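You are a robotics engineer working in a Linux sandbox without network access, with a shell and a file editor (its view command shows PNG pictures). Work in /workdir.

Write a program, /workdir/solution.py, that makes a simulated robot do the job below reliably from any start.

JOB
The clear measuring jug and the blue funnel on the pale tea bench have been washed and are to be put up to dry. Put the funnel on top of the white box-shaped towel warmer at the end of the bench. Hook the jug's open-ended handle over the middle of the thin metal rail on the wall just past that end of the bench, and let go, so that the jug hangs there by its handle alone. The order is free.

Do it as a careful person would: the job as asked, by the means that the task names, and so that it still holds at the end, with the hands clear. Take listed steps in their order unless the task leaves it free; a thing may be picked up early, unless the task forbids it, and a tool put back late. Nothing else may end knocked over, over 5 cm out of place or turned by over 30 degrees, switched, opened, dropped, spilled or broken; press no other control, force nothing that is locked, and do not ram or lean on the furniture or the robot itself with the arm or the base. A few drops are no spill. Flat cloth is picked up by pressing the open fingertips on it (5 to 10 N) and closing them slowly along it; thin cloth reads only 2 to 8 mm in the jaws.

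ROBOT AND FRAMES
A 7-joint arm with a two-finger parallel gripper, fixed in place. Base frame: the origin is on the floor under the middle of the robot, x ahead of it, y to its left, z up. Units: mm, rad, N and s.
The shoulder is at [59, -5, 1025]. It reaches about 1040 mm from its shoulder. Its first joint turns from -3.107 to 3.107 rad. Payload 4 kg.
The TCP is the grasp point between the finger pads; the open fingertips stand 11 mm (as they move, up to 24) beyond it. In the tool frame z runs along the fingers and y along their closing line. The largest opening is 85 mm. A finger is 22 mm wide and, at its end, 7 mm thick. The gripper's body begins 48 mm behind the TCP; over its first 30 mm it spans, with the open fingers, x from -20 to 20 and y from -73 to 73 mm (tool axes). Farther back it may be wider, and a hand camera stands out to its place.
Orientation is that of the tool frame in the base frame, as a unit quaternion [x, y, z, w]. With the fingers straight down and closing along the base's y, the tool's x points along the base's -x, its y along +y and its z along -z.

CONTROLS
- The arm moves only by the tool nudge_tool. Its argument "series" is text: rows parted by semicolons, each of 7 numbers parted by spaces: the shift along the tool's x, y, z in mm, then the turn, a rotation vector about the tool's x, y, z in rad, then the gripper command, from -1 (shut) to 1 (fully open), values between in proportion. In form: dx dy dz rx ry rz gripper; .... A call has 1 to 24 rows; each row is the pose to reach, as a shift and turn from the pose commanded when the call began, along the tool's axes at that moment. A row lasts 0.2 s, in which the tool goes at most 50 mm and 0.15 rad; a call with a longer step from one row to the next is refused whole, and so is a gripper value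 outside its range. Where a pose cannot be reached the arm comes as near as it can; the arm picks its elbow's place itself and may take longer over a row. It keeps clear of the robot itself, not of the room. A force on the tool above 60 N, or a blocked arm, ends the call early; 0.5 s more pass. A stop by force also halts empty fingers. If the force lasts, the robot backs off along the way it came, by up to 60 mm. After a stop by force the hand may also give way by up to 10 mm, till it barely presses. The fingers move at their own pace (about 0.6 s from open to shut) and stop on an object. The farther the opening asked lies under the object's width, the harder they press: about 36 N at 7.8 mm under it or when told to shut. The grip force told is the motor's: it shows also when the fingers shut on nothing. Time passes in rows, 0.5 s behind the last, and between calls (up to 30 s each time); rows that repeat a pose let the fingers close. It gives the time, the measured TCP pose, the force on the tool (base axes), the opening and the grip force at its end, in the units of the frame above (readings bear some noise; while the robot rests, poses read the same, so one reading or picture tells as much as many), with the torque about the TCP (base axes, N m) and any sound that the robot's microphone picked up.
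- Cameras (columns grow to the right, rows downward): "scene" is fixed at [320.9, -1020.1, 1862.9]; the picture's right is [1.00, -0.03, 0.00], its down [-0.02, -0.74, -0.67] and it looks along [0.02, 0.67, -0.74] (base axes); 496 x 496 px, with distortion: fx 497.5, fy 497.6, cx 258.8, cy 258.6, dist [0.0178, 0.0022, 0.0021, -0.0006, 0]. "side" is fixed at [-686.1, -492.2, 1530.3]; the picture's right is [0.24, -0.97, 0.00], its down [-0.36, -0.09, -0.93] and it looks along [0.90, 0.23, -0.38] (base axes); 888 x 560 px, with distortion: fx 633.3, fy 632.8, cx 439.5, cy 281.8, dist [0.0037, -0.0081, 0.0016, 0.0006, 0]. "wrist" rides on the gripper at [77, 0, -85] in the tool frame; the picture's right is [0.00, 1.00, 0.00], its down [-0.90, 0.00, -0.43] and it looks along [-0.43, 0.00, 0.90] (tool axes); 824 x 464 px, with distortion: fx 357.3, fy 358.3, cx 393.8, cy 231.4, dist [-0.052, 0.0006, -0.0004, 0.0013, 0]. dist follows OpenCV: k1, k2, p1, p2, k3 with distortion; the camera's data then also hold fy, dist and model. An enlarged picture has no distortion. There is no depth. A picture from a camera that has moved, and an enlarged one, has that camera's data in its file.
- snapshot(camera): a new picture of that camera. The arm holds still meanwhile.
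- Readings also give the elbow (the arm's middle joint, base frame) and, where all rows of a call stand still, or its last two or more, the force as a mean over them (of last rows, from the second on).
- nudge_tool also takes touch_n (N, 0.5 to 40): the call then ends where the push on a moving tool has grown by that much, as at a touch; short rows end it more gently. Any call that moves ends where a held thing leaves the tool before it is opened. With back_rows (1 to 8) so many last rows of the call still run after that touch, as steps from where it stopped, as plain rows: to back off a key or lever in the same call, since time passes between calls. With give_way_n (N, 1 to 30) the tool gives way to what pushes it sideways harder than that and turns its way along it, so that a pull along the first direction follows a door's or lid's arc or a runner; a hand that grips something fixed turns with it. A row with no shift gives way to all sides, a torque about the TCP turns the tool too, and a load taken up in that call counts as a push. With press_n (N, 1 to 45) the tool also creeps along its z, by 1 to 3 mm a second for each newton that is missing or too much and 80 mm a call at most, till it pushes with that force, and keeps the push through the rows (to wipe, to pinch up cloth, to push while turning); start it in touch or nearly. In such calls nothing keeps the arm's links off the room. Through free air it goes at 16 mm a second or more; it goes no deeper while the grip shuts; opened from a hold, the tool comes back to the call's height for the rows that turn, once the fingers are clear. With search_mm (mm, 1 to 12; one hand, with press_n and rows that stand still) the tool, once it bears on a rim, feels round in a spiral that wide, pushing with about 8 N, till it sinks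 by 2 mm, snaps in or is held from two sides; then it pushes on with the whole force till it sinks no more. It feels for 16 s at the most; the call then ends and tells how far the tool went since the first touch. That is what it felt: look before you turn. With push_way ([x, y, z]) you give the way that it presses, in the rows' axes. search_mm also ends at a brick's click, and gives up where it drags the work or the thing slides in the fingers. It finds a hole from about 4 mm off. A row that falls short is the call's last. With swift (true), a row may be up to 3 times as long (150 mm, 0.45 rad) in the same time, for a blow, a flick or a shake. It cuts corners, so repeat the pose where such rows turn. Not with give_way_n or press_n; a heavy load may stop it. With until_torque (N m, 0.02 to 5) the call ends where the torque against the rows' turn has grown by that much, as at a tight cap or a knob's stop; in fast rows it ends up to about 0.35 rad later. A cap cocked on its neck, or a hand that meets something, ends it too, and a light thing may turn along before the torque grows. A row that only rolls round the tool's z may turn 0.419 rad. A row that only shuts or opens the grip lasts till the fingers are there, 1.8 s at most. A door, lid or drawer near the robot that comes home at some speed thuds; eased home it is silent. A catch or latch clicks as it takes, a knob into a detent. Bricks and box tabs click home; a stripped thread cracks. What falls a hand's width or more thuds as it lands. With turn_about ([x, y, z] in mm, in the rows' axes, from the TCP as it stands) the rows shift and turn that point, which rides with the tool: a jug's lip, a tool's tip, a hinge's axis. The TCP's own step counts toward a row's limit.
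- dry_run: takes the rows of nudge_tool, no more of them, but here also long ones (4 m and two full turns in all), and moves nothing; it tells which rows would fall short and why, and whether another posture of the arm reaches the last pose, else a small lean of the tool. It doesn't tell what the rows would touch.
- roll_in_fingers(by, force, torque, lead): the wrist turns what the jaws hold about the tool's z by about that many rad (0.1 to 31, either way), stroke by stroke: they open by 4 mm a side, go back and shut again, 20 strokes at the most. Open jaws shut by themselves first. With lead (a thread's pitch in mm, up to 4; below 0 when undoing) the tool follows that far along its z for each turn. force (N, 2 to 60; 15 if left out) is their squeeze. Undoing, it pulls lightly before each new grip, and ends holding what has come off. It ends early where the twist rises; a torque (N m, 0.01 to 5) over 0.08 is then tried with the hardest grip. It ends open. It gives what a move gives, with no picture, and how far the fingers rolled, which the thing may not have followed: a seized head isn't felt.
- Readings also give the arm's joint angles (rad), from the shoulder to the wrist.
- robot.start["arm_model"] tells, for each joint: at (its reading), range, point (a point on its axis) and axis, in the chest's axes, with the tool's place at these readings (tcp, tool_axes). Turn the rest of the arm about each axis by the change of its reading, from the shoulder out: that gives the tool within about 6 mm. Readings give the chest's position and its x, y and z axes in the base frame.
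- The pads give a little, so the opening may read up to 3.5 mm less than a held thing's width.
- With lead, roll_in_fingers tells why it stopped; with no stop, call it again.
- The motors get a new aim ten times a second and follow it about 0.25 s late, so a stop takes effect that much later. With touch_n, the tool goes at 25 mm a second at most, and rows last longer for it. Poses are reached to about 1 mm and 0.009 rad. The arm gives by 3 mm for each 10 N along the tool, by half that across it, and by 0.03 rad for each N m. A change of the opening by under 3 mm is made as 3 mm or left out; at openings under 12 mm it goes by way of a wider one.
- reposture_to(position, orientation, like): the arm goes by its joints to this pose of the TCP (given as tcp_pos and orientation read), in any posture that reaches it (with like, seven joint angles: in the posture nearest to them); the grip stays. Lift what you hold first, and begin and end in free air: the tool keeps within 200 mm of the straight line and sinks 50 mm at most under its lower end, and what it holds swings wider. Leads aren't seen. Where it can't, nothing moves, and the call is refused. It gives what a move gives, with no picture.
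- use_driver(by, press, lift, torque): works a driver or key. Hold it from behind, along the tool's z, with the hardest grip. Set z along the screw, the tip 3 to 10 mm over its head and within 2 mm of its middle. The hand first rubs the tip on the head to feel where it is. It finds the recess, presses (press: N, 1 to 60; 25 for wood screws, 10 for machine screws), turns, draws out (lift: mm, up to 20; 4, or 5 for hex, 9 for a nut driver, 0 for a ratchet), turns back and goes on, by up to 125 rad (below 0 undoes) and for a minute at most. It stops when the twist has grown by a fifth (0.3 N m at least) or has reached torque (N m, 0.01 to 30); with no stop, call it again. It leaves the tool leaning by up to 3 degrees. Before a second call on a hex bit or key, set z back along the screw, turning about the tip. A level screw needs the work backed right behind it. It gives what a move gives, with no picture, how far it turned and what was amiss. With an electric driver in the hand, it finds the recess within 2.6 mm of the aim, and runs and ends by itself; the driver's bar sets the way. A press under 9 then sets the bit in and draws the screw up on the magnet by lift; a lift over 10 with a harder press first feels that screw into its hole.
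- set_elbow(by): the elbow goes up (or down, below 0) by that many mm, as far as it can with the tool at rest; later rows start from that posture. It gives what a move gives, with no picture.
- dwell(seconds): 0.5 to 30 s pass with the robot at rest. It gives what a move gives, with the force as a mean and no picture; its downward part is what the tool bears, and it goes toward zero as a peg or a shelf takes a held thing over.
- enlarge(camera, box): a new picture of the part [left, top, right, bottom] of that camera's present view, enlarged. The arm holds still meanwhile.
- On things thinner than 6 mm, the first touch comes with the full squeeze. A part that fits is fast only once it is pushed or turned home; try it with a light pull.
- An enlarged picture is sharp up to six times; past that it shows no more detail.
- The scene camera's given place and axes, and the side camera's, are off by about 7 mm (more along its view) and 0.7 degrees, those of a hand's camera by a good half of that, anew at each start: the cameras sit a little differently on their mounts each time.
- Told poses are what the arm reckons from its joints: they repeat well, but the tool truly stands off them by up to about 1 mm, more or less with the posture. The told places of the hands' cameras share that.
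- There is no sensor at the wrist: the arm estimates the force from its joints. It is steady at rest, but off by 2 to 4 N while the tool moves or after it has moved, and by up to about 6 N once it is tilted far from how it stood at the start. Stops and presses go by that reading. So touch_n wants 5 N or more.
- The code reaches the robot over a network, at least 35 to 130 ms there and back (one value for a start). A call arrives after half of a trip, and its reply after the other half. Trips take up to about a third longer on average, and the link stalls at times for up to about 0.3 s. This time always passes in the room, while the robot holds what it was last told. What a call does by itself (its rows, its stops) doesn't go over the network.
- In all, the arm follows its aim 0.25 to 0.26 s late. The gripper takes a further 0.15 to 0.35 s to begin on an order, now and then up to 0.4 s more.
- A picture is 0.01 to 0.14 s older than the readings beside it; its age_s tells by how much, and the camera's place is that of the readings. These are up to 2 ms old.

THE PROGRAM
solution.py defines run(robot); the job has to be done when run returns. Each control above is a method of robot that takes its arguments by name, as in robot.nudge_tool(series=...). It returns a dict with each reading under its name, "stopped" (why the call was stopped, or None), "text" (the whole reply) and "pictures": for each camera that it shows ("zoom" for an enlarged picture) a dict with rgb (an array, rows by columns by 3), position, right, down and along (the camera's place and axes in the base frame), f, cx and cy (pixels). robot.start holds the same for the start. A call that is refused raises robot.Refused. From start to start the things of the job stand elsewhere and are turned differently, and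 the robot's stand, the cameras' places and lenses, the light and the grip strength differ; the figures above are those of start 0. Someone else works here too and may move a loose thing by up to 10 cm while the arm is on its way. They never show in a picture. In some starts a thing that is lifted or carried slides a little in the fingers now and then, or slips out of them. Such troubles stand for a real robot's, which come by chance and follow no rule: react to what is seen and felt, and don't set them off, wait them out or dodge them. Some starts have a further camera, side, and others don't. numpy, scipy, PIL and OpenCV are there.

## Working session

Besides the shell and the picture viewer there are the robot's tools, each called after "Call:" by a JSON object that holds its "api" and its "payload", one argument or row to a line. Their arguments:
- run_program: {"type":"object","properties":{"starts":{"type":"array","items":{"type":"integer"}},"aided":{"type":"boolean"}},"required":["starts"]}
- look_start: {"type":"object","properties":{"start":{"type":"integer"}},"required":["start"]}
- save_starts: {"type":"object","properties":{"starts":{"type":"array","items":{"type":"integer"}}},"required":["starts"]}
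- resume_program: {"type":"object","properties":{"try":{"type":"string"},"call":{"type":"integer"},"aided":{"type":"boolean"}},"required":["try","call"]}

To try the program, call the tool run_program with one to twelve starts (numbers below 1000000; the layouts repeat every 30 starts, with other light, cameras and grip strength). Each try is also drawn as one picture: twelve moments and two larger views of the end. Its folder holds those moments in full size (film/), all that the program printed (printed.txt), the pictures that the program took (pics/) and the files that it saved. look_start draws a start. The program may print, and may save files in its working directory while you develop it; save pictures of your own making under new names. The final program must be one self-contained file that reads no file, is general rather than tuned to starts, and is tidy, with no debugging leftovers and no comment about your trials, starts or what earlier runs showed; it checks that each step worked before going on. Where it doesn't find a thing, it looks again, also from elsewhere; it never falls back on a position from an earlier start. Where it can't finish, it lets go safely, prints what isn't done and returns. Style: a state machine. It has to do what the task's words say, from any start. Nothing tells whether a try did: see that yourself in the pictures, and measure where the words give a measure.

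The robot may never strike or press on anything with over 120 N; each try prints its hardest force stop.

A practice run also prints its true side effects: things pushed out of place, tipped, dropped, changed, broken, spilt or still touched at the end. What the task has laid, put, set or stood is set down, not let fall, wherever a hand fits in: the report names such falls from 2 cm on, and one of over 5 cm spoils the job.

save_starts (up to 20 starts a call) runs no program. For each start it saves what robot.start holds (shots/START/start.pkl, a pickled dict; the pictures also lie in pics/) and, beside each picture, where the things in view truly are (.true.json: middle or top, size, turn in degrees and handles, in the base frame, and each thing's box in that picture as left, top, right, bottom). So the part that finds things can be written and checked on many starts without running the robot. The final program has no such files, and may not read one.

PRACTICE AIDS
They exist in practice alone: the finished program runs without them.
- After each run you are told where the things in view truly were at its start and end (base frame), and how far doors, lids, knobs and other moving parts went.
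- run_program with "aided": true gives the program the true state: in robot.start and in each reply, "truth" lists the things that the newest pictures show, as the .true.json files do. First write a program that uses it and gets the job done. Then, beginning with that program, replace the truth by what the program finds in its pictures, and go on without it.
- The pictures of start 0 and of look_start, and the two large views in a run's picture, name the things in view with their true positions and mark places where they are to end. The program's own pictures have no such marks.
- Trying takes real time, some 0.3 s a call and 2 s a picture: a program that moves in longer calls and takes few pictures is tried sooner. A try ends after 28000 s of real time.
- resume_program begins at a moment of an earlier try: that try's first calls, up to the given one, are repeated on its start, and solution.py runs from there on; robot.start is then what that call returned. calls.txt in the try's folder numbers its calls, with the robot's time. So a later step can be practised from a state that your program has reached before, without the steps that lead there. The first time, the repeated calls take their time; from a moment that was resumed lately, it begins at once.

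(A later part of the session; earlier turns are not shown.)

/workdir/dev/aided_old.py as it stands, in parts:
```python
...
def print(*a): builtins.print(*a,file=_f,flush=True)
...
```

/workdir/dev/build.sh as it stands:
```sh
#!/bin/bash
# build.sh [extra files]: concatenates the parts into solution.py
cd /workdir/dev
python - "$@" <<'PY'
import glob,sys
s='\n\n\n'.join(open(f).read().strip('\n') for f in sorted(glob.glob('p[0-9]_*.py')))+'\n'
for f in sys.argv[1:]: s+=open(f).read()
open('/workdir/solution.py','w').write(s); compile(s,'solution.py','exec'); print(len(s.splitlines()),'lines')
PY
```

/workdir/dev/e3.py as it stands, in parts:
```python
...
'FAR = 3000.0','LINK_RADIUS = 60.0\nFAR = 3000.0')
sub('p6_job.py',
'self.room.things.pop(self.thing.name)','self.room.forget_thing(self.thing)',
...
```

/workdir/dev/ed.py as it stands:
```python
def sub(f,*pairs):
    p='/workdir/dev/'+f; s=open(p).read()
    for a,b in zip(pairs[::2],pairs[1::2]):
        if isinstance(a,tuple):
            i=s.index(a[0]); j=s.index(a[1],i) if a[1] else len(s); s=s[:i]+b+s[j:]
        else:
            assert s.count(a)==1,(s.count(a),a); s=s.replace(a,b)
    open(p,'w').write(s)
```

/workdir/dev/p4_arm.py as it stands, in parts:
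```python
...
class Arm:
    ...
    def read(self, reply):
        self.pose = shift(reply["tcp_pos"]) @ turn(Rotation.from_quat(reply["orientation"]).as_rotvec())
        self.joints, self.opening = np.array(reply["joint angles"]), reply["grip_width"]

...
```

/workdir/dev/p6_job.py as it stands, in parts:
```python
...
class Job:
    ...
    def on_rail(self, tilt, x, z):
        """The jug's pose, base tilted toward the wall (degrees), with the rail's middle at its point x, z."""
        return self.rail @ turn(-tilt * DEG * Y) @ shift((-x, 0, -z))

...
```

Call:
{"api": "run_program", "payload": {
  "starts": [60,62,63,64,65,66,67,68],
  "aided": true
}}

```text
start 60: the program ran to its end; ended at 275 s after 115 calls; force stops 0; side effects: none; picture: runs/024_start60/film.png
truly, at the start (base frame, mm): funnel middle [212.0, -642.0, 862.0], turned 134.0 degrees; towel warmer top top [442.0, -560.0, 1140.0], turned -90.0 degrees; measuring jug middle [187.0, -419.0, 872.0], turned 137.0 degrees; cloth rail bar top [574.0, 150.0, 1083.0], turned -90.0 degrees; light switch rocker middle [626.0, -190.0, 1343.0], turned to 7.0 degrees (shut -7.0, open 7.0)
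truly, at the end (base frame, mm): funnel middle [439.0, -551.0, 1202.0], turned 98.0 degrees; towel warmer top top [442.0, -560.0, 1140.0], turned -90.0 degrees; measuring jug middle [550.0, 149.0, 997.0], turned 2.0 degrees; cloth rail bar top [574.0, 150.0, 1083.0], turned -90.0 degrees; towel warmer door middle [287.0, -561.0, 999.0], turned to 0.0 degrees (shut 0.0, open 110.0); light switch rocker middle [626.0, -190.0, 1343.0], turned to 7.0 degrees (shut -7.0, open 7.0)
truly, parts that move: light switch rocker turns from -7 (shut) to 7 (open) degrees: 7 at the start, 7 to 7 on the way, 7 at the end; towel warmer door turns from 0 (shut) to 110 (open) degrees: 0 at the start, 0 to 0 on the way, 0 at the end; towel warmer switch turns from -7 (shut) to 7 (open) degrees: -7 at the start, -7 to -7 on the way, -7 at the end; towel chest top drawer slides from 0 (shut) to 370 (open) mm: 0 at the start, 0 to 0 on the way, 0 at the end
LOCATE: the jug was not seen
Done: hang the jug on the rail.
Done: put the funnel on the towel warmer.

start 62: the program ran to its end; ended at 237 s after 105 calls; force stops 0; side effects: none; picture: runs/024_start62/film.png
truly, at the start (base frame, mm): funnel middle [221.0, -693.0, 862.0], turned 12.0 degrees; towel warmer top top [492.0, -560.0, 1140.0], turned -90.0 degrees; measuring jug middle [163.0, -469.0, 872.0], turned -88.0 degrees; cloth rail bar top [624.0, 150.0, 1083.0], turned -90.0 degrees; light switch rocker middle [676.0, -190.0, 1343.0], turned to 7.0 degrees (shut -7.0, open 7.0)
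truly, at the end (base frame, mm): funnel middle [498.0, -558.0, 1202.0], turned 20.0 degrees; towel warmer top top [492.0, -560.0, 1140.0], turned -90.0 degrees; measuring jug middle [600.0, 149.0, 997.0], turned 0.0 degrees; cloth rail bar top [624.0, 150.0, 1083.0], turned -90.0 degrees; towel warmer door middle [337.0, -561.0, 999.0], turned to 0.0 degrees (shut 0.0, open 110.0); light switch rocker middle [676.0, -190.0, 1343.0], turned to 7.0 degrees (shut -7.0, open 7.0)
truly, parts that move: light switch rocker turns from -7 (shut) to 7 (open) degrees: 7 at the start, 7 to 7 on the way, 7 at the end; towel warmer door turns from 0 (shut) to 110 (open) degrees: 0 at the start, 0 to 0 on the way, 0 at the end; towel warmer switch turns from -7 (shut) to 7 (open) degrees: -7 at the start, -7 to -7 on the way, -7 at the end; towel chest top drawer slides from 0 (shut) to 370 (open) mm: 0 at the start, 0 to 0 on the way, 0 at the end
Done: hang the jug on the rail.
Done: put the funnel on the towel warmer.

start 63: the program ran to its end; ended at 233 s after 103 calls; force stops 0; side effects: none; picture: runs/024_start63/film.png
truly, at the start (base frame, mm): funnel middle [260.0, -676.0, 862.0], turned 20.0 degrees; towel warmer top top [492.0, -560.0, 1140.0], turned -90.0 degrees; measuring jug middle [203.0, -426.0, 872.0], turned 51.0 degrees; cloth rail bar top [624.0, 150.0, 1083.0], turned -90.0 degrees; light switch rocker middle [676.0, -190.0, 1343.0], turned to 7.0 degrees (shut -7.0, open 7.0)
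truly, at the end (base frame, mm): funnel middle [500.0, -554.0, 1202.0], turned 27.0 degrees; towel warmer top top [492.0, -560.0, 1140.0], turned -90.0 degrees; measuring jug middle [600.0, 148.0, 997.0], turned 2.0 degrees; cloth rail bar top [624.0, 150.0, 1083.0], turned -90.0 degrees; towel warmer door middle [337.0, -561.0, 999.0], turned to 0.0 degrees (shut 0.0, open 110.0); light switch rocker middle [676.0, -190.0, 1343.0], turned to 7.0 degrees (shut -7.0, open 7.0)
truly, parts that move: light switch rocker turns from -7 (shut) to 7 (open) degrees: 7 at the start, 7 to 7 on the way, 7 at the end; towel warmer door turns from 0 (shut) to 110 (open) degrees: 0 at the start, 0 to 0 on the way, 0 at the end; towel warmer switch turns from -7 (shut) to 7 (open) degrees: -7 at the start, -7 to -7 on the way, -7 at the end; towel chest top drawer slides from 0 (shut) to 370 (open) mm: 0 at the start, 0 to 0 on the way, 0 at the end
Done: hang the jug on the rail.
Done: put the funnel on the towel warmer.

start 64: the program ran to its end; ended at 252 s after 105 calls; force stops 0; side effects: none; picture: runs/024_start64/film.png
truly, at the start (base frame, mm): funnel middle [186.0, -672.0, 862.0], turned -17.0 degrees; towel warmer top top [442.0, -560.0, 1140.0], turned -90.0 degrees; measuring jug middle [182.0, -424.0, 872.0], turned 75.0 degrees; cloth rail bar top [574.0, 150.0, 1083.0], turned -90.0 degrees; light switch rocker middle [626.0, -190.0, 1343.0], turned to 7.0 degrees (shut -7.0, open 7.0)
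truly, at the end (base frame, mm): funnel middle [452.0, -561.0, 1202.0], turned -13.0 degrees; towel warmer top top [442.0, -560.0, 1140.0], turned -90.0 degrees; measuring jug middle [550.0, 148.0, 997.0], turned 3.0 degrees; cloth rail bar top [574.0, 150.0, 1083.0], turned -90.0 degrees; towel warmer door middle [287.0, -561.0, 999.0], turned to 0.0 degrees (shut 0.0, open 110.0); light switch rocker middle [626.0, -190.0, 1343.0], turned to 7.0 degrees (shut -7.0, open 7.0)
truly, parts that move: light switch rocker turns from -7 (shut) to 7 (open) degrees: 7 at the start, 7 to 7 on the way, 7 at the end; towel warmer door turns from 0 (shut) to 110 (open) degrees: 0 at the start, 0 to 0 on the way, 0 at the end; towel warmer switch turns from -7 (shut) to 7 (open) degrees: -7 at the start, -7 to -7 on the way, -7 at the end
Done: hang the jug on the rail.
Done: put the funnel on the towel warmer.

start 65: the program ran to its end; ended at 230 s after 104 calls; force stops 0; side effects: none; picture: runs/024_start65/film.png
truly, at the start (base frame, mm): funnel middle [214.0, -770.0, 862.0], turned 84.0 degrees; towel warmer top top [492.0, -610.0, 1140.0], turned -90.0 degrees; measuring jug middle [239.0, -499.0, 872.0], turned 23.0 degrees; cloth rail bar top [624.0, 100.0, 1083.0], turned -90.0 degrees; light switch rocker middle [676.0, -240.0, 1343.0], turned to 7.0 degrees (shut -7.0, open 7.0)
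truly, at the end (base frame, mm): funnel middle [489.0, -598.0, 1202.0], turned 80.0 degrees; towel warmer top top [492.0, -610.0, 1140.0], turned -90.0 degrees; measuring jug middle [600.0, 94.0, 997.0], turned 2.0 degrees; cloth rail bar top [624.0, 100.0, 1083.0], turned -90.0 degrees; towel warmer door middle [337.0, -611.0, 999.0], turned to -0.0 degrees (shut 0.0, open 110.0); light switch rocker middle [676.0, -240.0, 1343.0], turned to 7.0 degrees (shut -7.0, open 7.0)
truly, parts that move: light switch rocker turns from -7 (shut) to 7 (open) degrees: 7 at the start, 7 to 7 on the way, 7 at the end; towel warmer door turns from 0 (shut) to 110 (open) degrees: -0 at the start, -0 to -0 on the way, -0 at the end; towel warmer switch turns from -7 (shut) to 7 (open) degrees: -7 at the start, -7 to -7 on the way, -7 at the end; towel chest top drawer slides from 0 (shut) to 370 (open) mm: 0 at the start, 0 to 0 on the way, 0 at the end; kettle lid turns from 0 (shut) to 82 (open) degrees: -0 at the start, -0 to -0 on the way, -0 at the end
Done: hang the jug on the rail.
Done: put the funnel on the towel warmer.

start 66: the program ran to its end; ended at 226 s after 102 calls; force stops 0; side effects: none; picture: runs/024_start66/film.png
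truly, at the start (base frame, mm): funnel middle [277.0, -772.0, 862.0], turned 65.0 degrees; towel warmer top top [542.0, -610.0, 1140.0], turned -90.0 degrees; measuring jug middle [270.0, -514.0, 872.0], turned -54.0 degrees; cloth rail bar top [674.0, 100.0, 1083.0], turned -90.0 degrees
truly, at the end (base frame, mm): funnel middle [557.0, -546.0, 1202.0], turned 65.0 degrees; towel warmer top top [542.0, -610.0, 1140.0], turned -90.0 degrees; measuring jug middle [650.0, 103.0, 997.0], turned -1.0 degrees; light switch rocker middle [726.0, -240.0, 1343.0], turned to 7.0 degrees (shut -7.0, open 7.0); towel warmer door middle [387.0, -611.0, 999.0], turned to 0.0 degrees (shut 0.0, open 110.0)
truly, parts that move: light switch rocker turns from -7 (shut) to 7 (open) degrees: 7 at the start, 7 to 7 on the way, 7 at the end; towel warmer door turns from 0 (shut) to 110 (open) degrees: 0 at the start, 0 to 0 on the way, 0 at the end; towel warmer switch turns from -7 (shut) to 7 (open) degrees: -7 at the start, -7 to -7 on the way, -7 at the end; towel chest top drawer slides from 0 (shut) to 370 (open) mm: 0 at the start, 0 to 0 on the way, 0 at the end
Done: hang the jug on the rail.
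Done: put the funnel on the towel warmer.

start 67: the program ran to its end; ended at 284 s after 121 calls; force stops 0; side effects: none; picture: runs/024_start67/film.png
truly, at the start (base frame, mm): funnel middle [203.0, -675.0, 862.0], turned -156.0 degrees; towel warmer top top [492.0, -560.0, 1140.0], turned -90.0 degrees; measuring jug middle [207.0, -390.0, 872.0], turned 24.0 degrees; cloth rail bar top [624.0, 150.0, 1083.0], turned -90.0 degrees; light switch rocker middle [676.0, -190.0, 1343.0], turned to 7.0 degrees (shut -7.0, open 7.0)
truly, at the end (base frame, mm): funnel middle [481.0, -563.0, 1202.0], turned -149.0 degrees; towel warmer top top [492.0, -560.0, 1140.0], turned -90.0 degrees; measuring jug middle [600.0, 151.0, 997.0], turned 2.0 degrees; cloth rail bar top [624.0, 150.0, 1083.0], turned -90.0 degrees; towel warmer door middle [337.0, -561.0, 999.0], turned to 0.0 degrees (shut 0.0, open 110.0); light switch rocker middle [676.0, -190.0, 1343.0], turned to 7.0 degrees (shut -7.0, open 7.0)
truly, parts that move: light switch rocker turns from -7 (shut) to 7 (open) degrees: 7 at the start, 7 to 7 on the way, 7 at the end; towel warmer door turns from 0 (shut) to 110 (open) degrees: 0 at the start, 0 to 0 on the way, 0 at the end; towel warmer switch turns from -7 (shut) to 7 (open) degrees: -7 at the start, -7 to -7 on the way, -7 at the end; towel chest top drawer slides from 0 (shut) to 370 (open) mm: 0 at the start, 0 to 0 on the way, 0 at the end
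APPROACH: the jug is not where it was
Done: hang the jug on the rail.
Done: put the funnel on the towel warmer.

start 68: the program ran to its end; ended at 263 s after 121 calls; force stops 0; side effects: none; picture: runs/024_start68/film.png
truly, at the start (base frame, mm): funnel middle [174.0, -602.0, 862.0], turned 167.0 degrees; towel warmer top top [442.0, -510.0, 1140.0], turned -90.0 degrees; measuring jug middle [215.0, -368.0, 872.0], turned -78.0 degrees; cloth rail bar top [574.0, 200.0, 1083.0], turned -90.0 degrees; light switch rocker middle [626.0, -140.0, 1343.0], turned to 7.0 degrees (shut -7.0, open 7.0)
truly, at the end (base frame, mm): funnel middle [434.0, -507.0, 1202.0], turned 173.0 degrees; towel warmer top top [442.0, -510.0, 1140.0], turned -90.0 degrees; measuring jug middle [550.0, 202.0, 997.0], turned 0.0 degrees; cloth rail bar top [574.0, 200.0, 1083.0], turned -90.0 degrees; towel warmer door middle [287.0, -511.0, 999.0], turned to 0.0 degrees (shut 0.0, open 110.0); light switch rocker middle [626.0, -140.0, 1343.0], turned to 7.0 degrees (shut -7.0, open 7.0)
truly, parts that move: light switch rocker turns from -7 (shut) to 7 (open) degrees: 7 at the start, 7 to 7 on the way, 7 at the end; towel warmer door turns from 0 (shut) to 110 (open) degrees: 0 at the start, 0 to 0 on the way, 0 at the end; towel warmer switch turns from -7 (shut) to 7 (open) degrees: -7 at the start, -7 to -7 on the way, -7 at the end; towel chest top drawer slides from 0 (shut) to 370 (open) mm: 0 at the start, 0 to 0 on the way, 0 at the end
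APPROACH: the jug is not where it was
Done: hang the jug on the rail.
Done: put the funnel on the towel warmer.
```

```bash
cd /workdir/dev && python - <<'EOF'
import glob,re,numpy as np
for d in sorted(glob.glob('/workdir/runs/024_*/dbg.txt')):
    t=open(d).read()
    e=[np.abs(np.array(m.split(),float)).max() for m in re.findall(r'held_jug_shape.*handle err \[([^\]]*)\]',t)]
    sc=re.findall(r'held_jug_shape search_near ([\d.]+)',t)
    F=max(np.linalg.norm(eval(m)) for m in re.findall(r' F (\[[^\]]*\])',t))
    zs=max(float(m) for m in re.findall(r'(?:nudge|repos) [\d.]+ \[[-\d.]+, [-\d.]+, ([-\d.]+)\]',t))
    print(d.split('/')[3],'err',max(e),'score',min(sc),'F %.1f'%F,'zmax',zs,'refused',re.findall(r'REFUSED (\w+)',t))
EOF
sed -n '/STATE set_down/,$p' ../runs/024_start66/dbg.txt | grep -E "STATE|PIC" | sed "s/('jug[^)]*)//" | cut -c1-100
```

```text
024_start60 err 3.6 score 0.27 F 4.0 zmax 1377.0 refused ['reposture_to']
024_start62 err 1.5 score 0.29 F 6.9 zmax 1379.1 refused ['reposture_to', 'reposture_to']
024_start63 err 2.8 score 0.32 F 4.5 zmax 1378.2 refused ['reposture_to', 'reposture_to']
024_start64 err 1.7 score 0.29 F 6.8 zmax 1376.3 refused ['reposture_to', 'reposture_to']
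024_start65 err 1.6 score 0.32 F 5.5 zmax 1377.2 refused ['reposture_to', 'reposture_to']
024_start66 err 3.3 score 0.32 F 6.0 zmax 1378.7 refused []
024_start67 err 2.8 score 0.28 F 4.5 zmax 1378.4 refused ['reposture_to']
024_start68 err 7.4 score 0.25 F 3.2 zmax 1377.4 refused ['reposture_to', 'reposture_to']
STATE set_down 201.1
    PIC 34  ('nel', [544.0, -599.0, 1257.0], 63.0, 0)
    PIC 35  ('nel', [544.0, -600.0, 1203.0], 63.0, 0)
STATE let_go 207.1
STATE check 211.4
    PIC 36  ('nel', [543.0, -600.0, 1202.0], 63.0, 0)
    PIC 37  ('nel', [557.0, -546.0, 1202.0], 65.0, 0)
    PIC 38  ('nel', [557.0, -546.0, 1202.0], 65.0, 0)
STATE next_thing 225.7
```

```bash
cd /workdir/dev && python - <<'EOF'
from ed import sub
sub('p6_job.py',
'''        """The jug's pose, base tilted toward the wall (degrees), with the rail's middle at its point x, z."""''',
'''        """The jug's pose, base tilted toward the wall (degrees), with the rail at its point x, z."""''')
EOF
./build.sh && cp ../solution.py bak/solution_025.py && awk 'length>108 {print FNR": "length}' ../solution.py; grep -nE "open\(|truth|pickle|trial|debug" ../solution.py; python - <<'EOF'
import ast,re
s=open('/workdir/solution.py').read(); t=ast.parse(s)
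names=[n.name for n in ast.walk(t) if isinstance(n,(ast.FunctionDef,ast.ClassDef))]+[x.id for n in t.body if isinstance(n,ast.Assign) for tg in n.targets for x in ast.walk(tg) if isinstance(x,ast.Name)]
print([n for n in set(names) if len(re.findall(r'\b%s\b'%n,s,re.I))<2])
EOF
```

```text
1210 lines
861: 109
[]
```

Call:
{"api": "run_program", "payload": {
  "starts": [210,211,212,213,214,215,216,217,218,219]
}}

```text
start 210: the program ran to its end; ended at 207 s after 94 calls; force stops 0; side effects: none; picture: runs/025_start210/film.png
truly, at the start (base frame, mm): funnel middle [212.0, -642.0, 862.0], turned 134.0 degrees; towel warmer top top [442.0, -560.0, 1140.0], turned -90.0 degrees; measuring jug middle [187.0, -419.0, 872.0], turned 137.0 degrees; cloth rail bar top [574.0, 150.0, 1083.0], turned -90.0 degrees; light switch rocker middle [626.0, -190.0, 1343.0], turned to 7.0 degrees (shut -7.0, open 7.0)
truly, at the end (base frame, mm): funnel middle [438.0, -548.0, 1202.0], turned 103.0 degrees; towel warmer top top [442.0, -560.0, 1140.0], turned -90.0 degrees; measuring jug middle [550.0, 150.0, 997.0], turned 0.0 degrees; cloth rail bar top [574.0, 150.0, 1083.0], turned -90.0 degrees; towel warmer door middle [287.0, -561.0, 999.0], turned to 0.0 degrees (shut 0.0, open 110.0); light switch rocker middle [626.0, -190.0, 1343.0], turned to 7.0 degrees (shut -7.0, open 7.0)
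truly, parts that move: light switch rocker turns from -7 (shut) to 7 (open) degrees: 7 at the start, 7 to 7 on the way, 7 at the end; towel warmer door turns from 0 (shut) to 110 (open) degrees: 0 at the start, 0 to 0 on the way, 0 at the end; towel warmer switch turns from -7 (shut) to 7 (open) degrees: -7 at the start, -7 to -7 on the way, -7 at the end; towel chest top drawer slides from 0 (shut) to 370 (open) mm: 0 at the start, 0 to 0 on the way, 0 at the end
Done: hang the jug on the rail.
Done: put the funnel on the towel warmer.

start 211: the program ran to its end; ended at 225 s after 99 calls; force stops 0; side effects: none; picture: runs/025_start211/film.png
truly, at the start (base frame, mm): funnel middle [244.0, -697.0, 862.0], turned 129.0 degrees; towel warmer top top [492.0, -560.0, 1140.0], turned -90.0 degrees; measuring jug middle [213.0, -427.0, 872.0], turned 49.0 degrees; cloth rail bar top [624.0, 150.0, 1083.0], turned -90.0 degrees; light switch rocker middle [676.0, -190.0, 1343.0], turned to 7.0 degrees (shut -7.0, open 7.0)
truly, at the end (base frame, mm): funnel middle [484.0, -551.0, 1202.0], turned 137.0 degrees; towel warmer top top [492.0, -560.0, 1140.0], turned -90.0 degrees; measuring jug middle [600.0, 151.0, 997.0], turned 2.0 degrees; cloth rail bar top [624.0, 150.0, 1083.0], turned -90.0 degrees; towel warmer door middle [337.0, -561.0, 999.0], turned to 0.0 degrees (shut 0.0, open 110.0); light switch rocker middle [676.0, -190.0, 1343.0], turned to 7.0 degrees (shut -7.0, open 7.0)
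truly, parts that move: light switch rocker turns from -7 (shut) to 7 (open) degrees: 7 at the start, 7 to 7 on the way, 7 at the end; towel warmer door turns from 0 (shut) to 110 (open) degrees: 0 at the start, 0 to 0 on the way, 0 at the end; towel warmer switch turns from -7 (shut) to 7 (open) degrees: -7 at the start, -7 to -7 on the way, -7 at the end; towel chest top drawer slides from 0 (shut) to 370 (open) mm: 0 at the start, 0 to 0 on the way, 0 at the end
Done: hang the jug on the rail.
Done: put the funnel on the towel warmer.

start 212: the program ran to its end; ended at 227 s after 98 calls; force stops 0; side effects: none; picture: runs/025_start212/film.png
truly, at the start (base frame, mm): funnel middle [221.0, -693.0, 862.0], turned 12.0 degrees; towel warmer top top [492.0, -560.0, 1140.0], turned -90.0 degrees; measuring jug middle [163.0, -469.0, 872.0], turned -88.0 degrees; cloth rail bar top [624.0, 150.0, 1083.0], turned -90.0 degrees; light switch rocker middle [676.0, -190.0, 1343.0], turned to 7.0 degrees (shut -7.0, open 7.0)
truly, at the end (base frame, mm): funnel middle [497.0, -551.0, 1202.0], turned 23.0 degrees; towel warmer top top [492.0, -560.0, 1140.0], turned -90.0 degrees; measuring jug middle [600.0, 153.0, 997.0], turned -1.0 degrees; cloth rail bar top [624.0, 150.0, 1083.0], turned -90.0 degrees; towel warmer door middle [337.0, -561.0, 999.0], turned to 0.0 degrees (shut 0.0, open 110.0); light switch rocker middle [676.0, -190.0, 1343.0], turned to 7.0 degrees (shut -7.0, open 7.0)
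truly, parts that move: light switch rocker turns from -7 (shut) to 7 (open) degrees: 7 at the start, 7 to 7 on the way, 7 at the end; towel warmer door turns from 0 (shut) to 110 (open) degrees: 0 at the start, 0 to 0 on the way, 0 at the end; towel warmer switch turns from -7 (shut) to 7 (open) degrees: -7 at the start, -7 to -7 on the way, -7 at the end; towel chest top drawer slides from 0 (shut) to 370 (open) mm: 0 at the start, 0 to 0 on the way, 0 at the end
Done: hang the jug on the rail.
Done: put the funnel on the towel warmer.

start 213: the program ran to its end; ended at 220 s after 99 calls; force stops 0; side effects: none; picture: runs/025_start213/film.png
truly, at the start (base frame, mm): funnel middle [260.0, -676.0, 862.0], turned 20.0 degrees; towel warmer top top [492.0, -560.0, 1140.0], turned -90.0 degrees; measuring jug middle [203.0, -426.0, 872.0], turned 51.0 degrees; cloth rail bar top [624.0, 150.0, 1083.0], turned -90.0 degrees; light switch rocker middle [676.0, -190.0, 1343.0], turned to 7.0 degrees (shut -7.0, open 7.0)
truly, at the end (base frame, mm): funnel middle [449.0, -623.0, 1202.0], turned 25.0 degrees; towel warmer top top [492.0, -560.0, 1140.0], turned -90.0 degrees; measuring jug middle [600.0, 149.0, 997.0], turned 3.0 degrees; cloth rail bar top [624.0, 150.0, 1083.0], turned -90.0 degrees; light switch rocker middle [676.0, -190.0, 1343.0], turned to 7.0 degrees (shut -7.0, open 7.0); towel warmer door middle [337.0, -561.0, 999.0], turned to 0.0 degrees (shut 0.0, open 110.0)
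truly, parts that move: light switch rocker turns from -7 (shut) to 7 (open) degrees: 7 at the start, 7 to 7 on the way, 7 at the end; towel warmer door turns from 0 (shut) to 110 (open) degrees: 0 at the start, 0 to 0 on the way, 0 at the end; towel warmer switch turns from -7 (shut) to 7 (open) degrees: -7 at the start, -7 to -7 on the way, -7 at the end; towel chest top drawer slides from 0 (shut) to 370 (open) mm: 0 at the start, 0 to 0 on the way, 0 at the end
Done: hang the jug on the rail.
Done: put the funnel on the towel warmer.

start 214: the program ran to its end; ended at 230 s after 102 calls; force stops 0; side effects: none; picture: runs/025_start214/film.png
truly, at the start (base frame, mm): funnel middle [186.0, -672.0, 862.0], turned -17.0 degrees; towel warmer top top [442.0, -560.0, 1140.0], turned -90.0 degrees; measuring jug middle [182.0, -424.0, 872.0], turned 75.0 degrees; cloth rail bar top [574.0, 150.0, 1083.0], turned -90.0 degrees; light switch rocker middle [626.0, -190.0, 1343.0], turned to 7.0 degrees (shut -7.0, open 7.0)
truly, at the end (base frame, mm): funnel middle [451.0, -568.0, 1202.0], turned -13.0 degrees; towel warmer top top [442.0, -560.0, 1140.0], turned -90.0 degrees; measuring jug middle [550.0, 145.0, 997.0], turned 3.0 degrees; cloth rail bar top [574.0, 150.0, 1083.0], turned -90.0 degrees; towel warmer door middle [287.0, -561.0, 999.0], turned to 0.0 degrees (shut 0.0, open 110.0); light switch rocker middle [626.0, -190.0, 1343.0], turned to 7.0 degrees (shut -7.0, open 7.0)
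truly, parts that move: light switch rocker turns from -7 (shut) to 7 (open) degrees: 7 at the start, 7 to 7 on the way, 7 at the end; towel warmer door turns from 0 (shut) to 110 (open) degrees: 0 at the start, 0 to 0 on the way, 0 at the end; towel warmer switch turns from -7 (shut) to 7 (open) degrees: -7 at the start, -7 to -7 on the way, -7 at the end; towel chest top drawer slides from 0 (shut) to 370 (open) mm: 0 at the start, 0 to 0 on the way, 0 at the end
Done: hang the jug on the rail.
Done: put the funnel on the towel warmer.

start 215: the program ran to its end; ended at 211 s after 96 calls; force stops 0; side effects: none; picture: runs/025_start215/film.png
truly, at the start (base frame, mm): funnel middle [214.0, -770.0, 862.0], turned 84.0 degrees; towel warmer top top [492.0, -610.0, 1140.0], turned -90.0 degrees; measuring jug middle [239.0, -499.0, 872.0], turned 23.0 degrees; cloth rail bar top [624.0, 100.0, 1083.0], turned -90.0 degrees; light switch rocker middle [676.0, -240.0, 1343.0], turned to 7.0 degrees (shut -7.0, open 7.0)
truly, at the end (base frame, mm): funnel middle [493.0, -599.0, 1202.0], turned 79.0 degrees; towel warmer top top [492.0, -610.0, 1140.0], turned -90.0 degrees; measuring jug middle [600.0, 100.0, 997.0], turned 3.0 degrees; cloth rail bar top [624.0, 100.0, 1083.0], turned -90.0 degrees; towel warmer door middle [337.0, -611.0, 999.0], turned to -0.0 degrees (shut 0.0, open 110.0); light switch rocker middle [676.0, -240.0, 1343.0], turned to 7.0 degrees (shut -7.0, open 7.0)
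truly, parts that move: light switch rocker turns from -7 (shut) to 7 (open) degrees: 7 at the start, 7 to 7 on the way, 7 at the end; towel warmer door turns from 0 (shut) to 110 (open) degrees: -0 at the start, -0 to -0 on the way, -0 at the end; towel warmer switch turns from -7 (shut) to 7 (open) degrees: -7 at the start, -7 to -7 on the way, -7 at the end; towel chest top drawer slides from 0 (shut) to 370 (open) mm: 0 at the start, 0 to 0 on the way, 0 at the end
Done: hang the jug on the rail.
Done: put the funnel on the towel warmer.

start 216: the program ran to its end; ended at 209 s after 94 calls; force stops 0; side effects: none; picture: runs/025_start216/film.png
truly, at the start (base frame, mm): funnel middle [277.0, -772.0, 862.0], turned 65.0 degrees; towel warmer top top [542.0, -610.0, 1140.0], turned -90.0 degrees; measuring jug middle [270.0, -514.0, 872.0], turned -54.0 degrees; cloth rail bar top [674.0, 100.0, 1083.0], turned -90.0 degrees
truly, at the end (base frame, mm): funnel middle [546.0, -598.0, 1202.0], turned 63.0 degrees; towel warmer top top [542.0, -610.0, 1140.0], turned -90.0 degrees; measuring jug middle [650.0, 106.0, 997.0], turned 0.0 degrees; cloth rail bar top [674.0, 100.0, 1083.0], turned -90.0 degrees; towel warmer door middle [387.0, -611.0, 999.0], turned to 0.0 degrees (shut 0.0, open 110.0); light switch rocker middle [726.0, -240.0, 1343.0], turned to 7.0 degrees (shut -7.0, open 7.0)
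truly, parts that move: light switch rocker turns from -7 (shut) to 7 (open) degrees: 7 at the start, 7 to 7 on the way, 7 at the end; towel warmer door turns from 0 (shut) to 110 (open) degrees: 0 at the start, 0 to 0 on the way, 0 at the end; towel warmer switch turns from -7 (shut) to 7 (open) degrees: -7 at the start, -7 to -7 on the way, -7 at the end; towel chest top drawer slides from 0 (shut) to 370 (open) mm: 0 at the start, 0 to 0 on the way, 0 at the end
Done: hang the jug on the rail.
Done: put the funnel on the towel warmer.

start 217: the program ran to its end; ended at 230 s after 103 calls; force stops 0; side effects: none; picture: runs/025_start217/film.png
truly, at the start (base frame, mm): funnel middle [203.0, -675.0, 862.0], turned -156.0 degrees; towel warmer top top [492.0, -560.0, 1140.0], turned -90.0 degrees; measuring jug middle [207.0, -390.0, 872.0], turned 24.0 degrees; cloth rail bar top [624.0, 150.0, 1083.0], turned -90.0 degrees; light switch rocker middle [676.0, -190.0, 1343.0], turned to 7.0 degrees (shut -7.0, open 7.0)
truly, at the end (base frame, mm): funnel middle [483.0, -564.0, 1202.0], turned -149.0 degrees; towel warmer top top [492.0, -560.0, 1140.0], turned -90.0 degrees; measuring jug middle [600.0, 150.0, 997.0], turned 2.0 degrees; cloth rail bar top [624.0, 150.0, 1083.0], turned -90.0 degrees; towel warmer door middle [337.0, -561.0, 999.0], turned to 0.0 degrees (shut 0.0, open 110.0); light switch rocker middle [676.0, -190.0, 1343.0], turned to 7.0 degrees (shut -7.0, open 7.0)
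truly, parts that move: light switch rocker turns from -7 (shut) to 7 (open) degrees: 7 at the start, 7 to 7 on the way, 7 at the end; towel warmer door turns from 0 (shut) to 110 (open) degrees: 0 at the start, 0 to 0 on the way, 0 at the end; towel warmer switch turns from -7 (shut) to 7 (open) degrees: -7 at the start, -7 to -7 on the way, -7 at the end; towel chest top drawer slides from 0 (shut) to 370 (open) mm: 0 at the start, 0 to 0 on the way, 0 at the end
Done: hang the jug on the rail.
Done: put the funnel on the towel warmer.

start 218: the program ran to its end; ended at 250 s after 115 calls; force stops 0; side effects: none; picture: runs/025_start218/film.png
truly, at the start (base frame, mm): funnel middle [174.0, -602.0, 862.0], turned 167.0 degrees; towel warmer top top [442.0, -510.0, 1140.0], turned -90.0 degrees; measuring jug middle [215.0, -368.0, 872.0], turned -78.0 degrees; cloth rail bar top [574.0, 200.0, 1083.0], turned -90.0 degrees; light switch rocker middle [626.0, -140.0, 1343.0], turned to 7.0 degrees (shut -7.0, open 7.0)
truly, at the end (base frame, mm): funnel middle [431.0, -509.0, 1202.0], turned 174.0 degrees; towel warmer top top [442.0, -510.0, 1140.0], turned -90.0 degrees; measuring jug middle [550.0, 200.0, 997.0], turned -1.0 degrees; cloth rail bar top [574.0, 200.0, 1083.0], turned -90.0 degrees; towel warmer door middle [287.0, -511.0, 999.0], turned to 0.0 degrees (shut 0.0, open 110.0); light switch rocker middle [626.0, -140.0, 1343.0], turned to 7.0 degrees (shut -7.0, open 7.0)
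truly, parts that move: light switch rocker turns from -7 (shut) to 7 (open) degrees: 7 at the start, 7 to 7 on the way, 7 at the end; towel warmer door turns from 0 (shut) to 110 (open) degrees: 0 at the start, 0 to 0 on the way, 0 at the end; towel warmer switch turns from -7 (shut) to 7 (open) degrees: -7 at the start, -7 to -7 on the way, -7 at the end; towel chest top drawer slides from 0 (shut) to 370 (open) mm: 0 at the start, 0 to 0 on the way, 0 at the end
APPROACH: the jug is not where it was
Done: hang the jug on the rail.
Done: put the funnel on the towel warmer.

start 219: the program ran to its end; ended at 232 s after 97 calls; force stops 0; side effects: none; picture: runs/025_start219/film.png
truly, at the start (base frame, mm): funnel middle [216.0, -723.0, 862.0], turned 46.0 degrees; towel warmer top top [492.0, -560.0, 1140.0], turned -90.0 degrees; measuring jug middle [209.0, -445.0, 872.0], turned -170.0 degrees; cloth rail bar top [624.0, 150.0, 1083.0], turned -90.0 degrees; light switch rocker middle [676.0, -190.0, 1343.0], turned to 7.0 degrees (shut -7.0, open 7.0)
truly, at the end (base frame, mm): funnel middle [496.0, -549.0, 1202.0], turned 64.0 degrees; towel warmer top top [492.0, -560.0, 1140.0], turned -90.0 degrees; measuring jug middle [600.0, 151.0, 997.0], turned -2.0 degrees; cloth rail bar top [624.0, 150.0, 1083.0], turned -90.0 degrees; towel warmer door middle [337.0, -561.0, 999.0], turned to 0.0 degrees (shut 0.0, open 110.0); light switch rocker middle [676.0, -190.0, 1343.0], turned to 7.0 degrees (shut -7.0, open 7.0)
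truly, parts that move: light switch rocker turns from -7 (shut) to 7 (open) degrees: 7 at the start, 7 to 7 on the way, 7 at the end; towel warmer door turns from 0 (shut) to 110 (open) degrees: 0 at the start, 0 to 0 on the way, 0 at the end; towel warmer switch turns from -7 (shut) to 7 (open) degrees: -7 at the start, -7 to -7 on the way, -7 at the end; towel chest top drawer slides from 0 (shut) to 370 (open) mm: 0 at the start, 0 to 0 on the way, 0 at the end
Done: hang the jug on the rail.
Done: put the funnel on the towel warmer.
```

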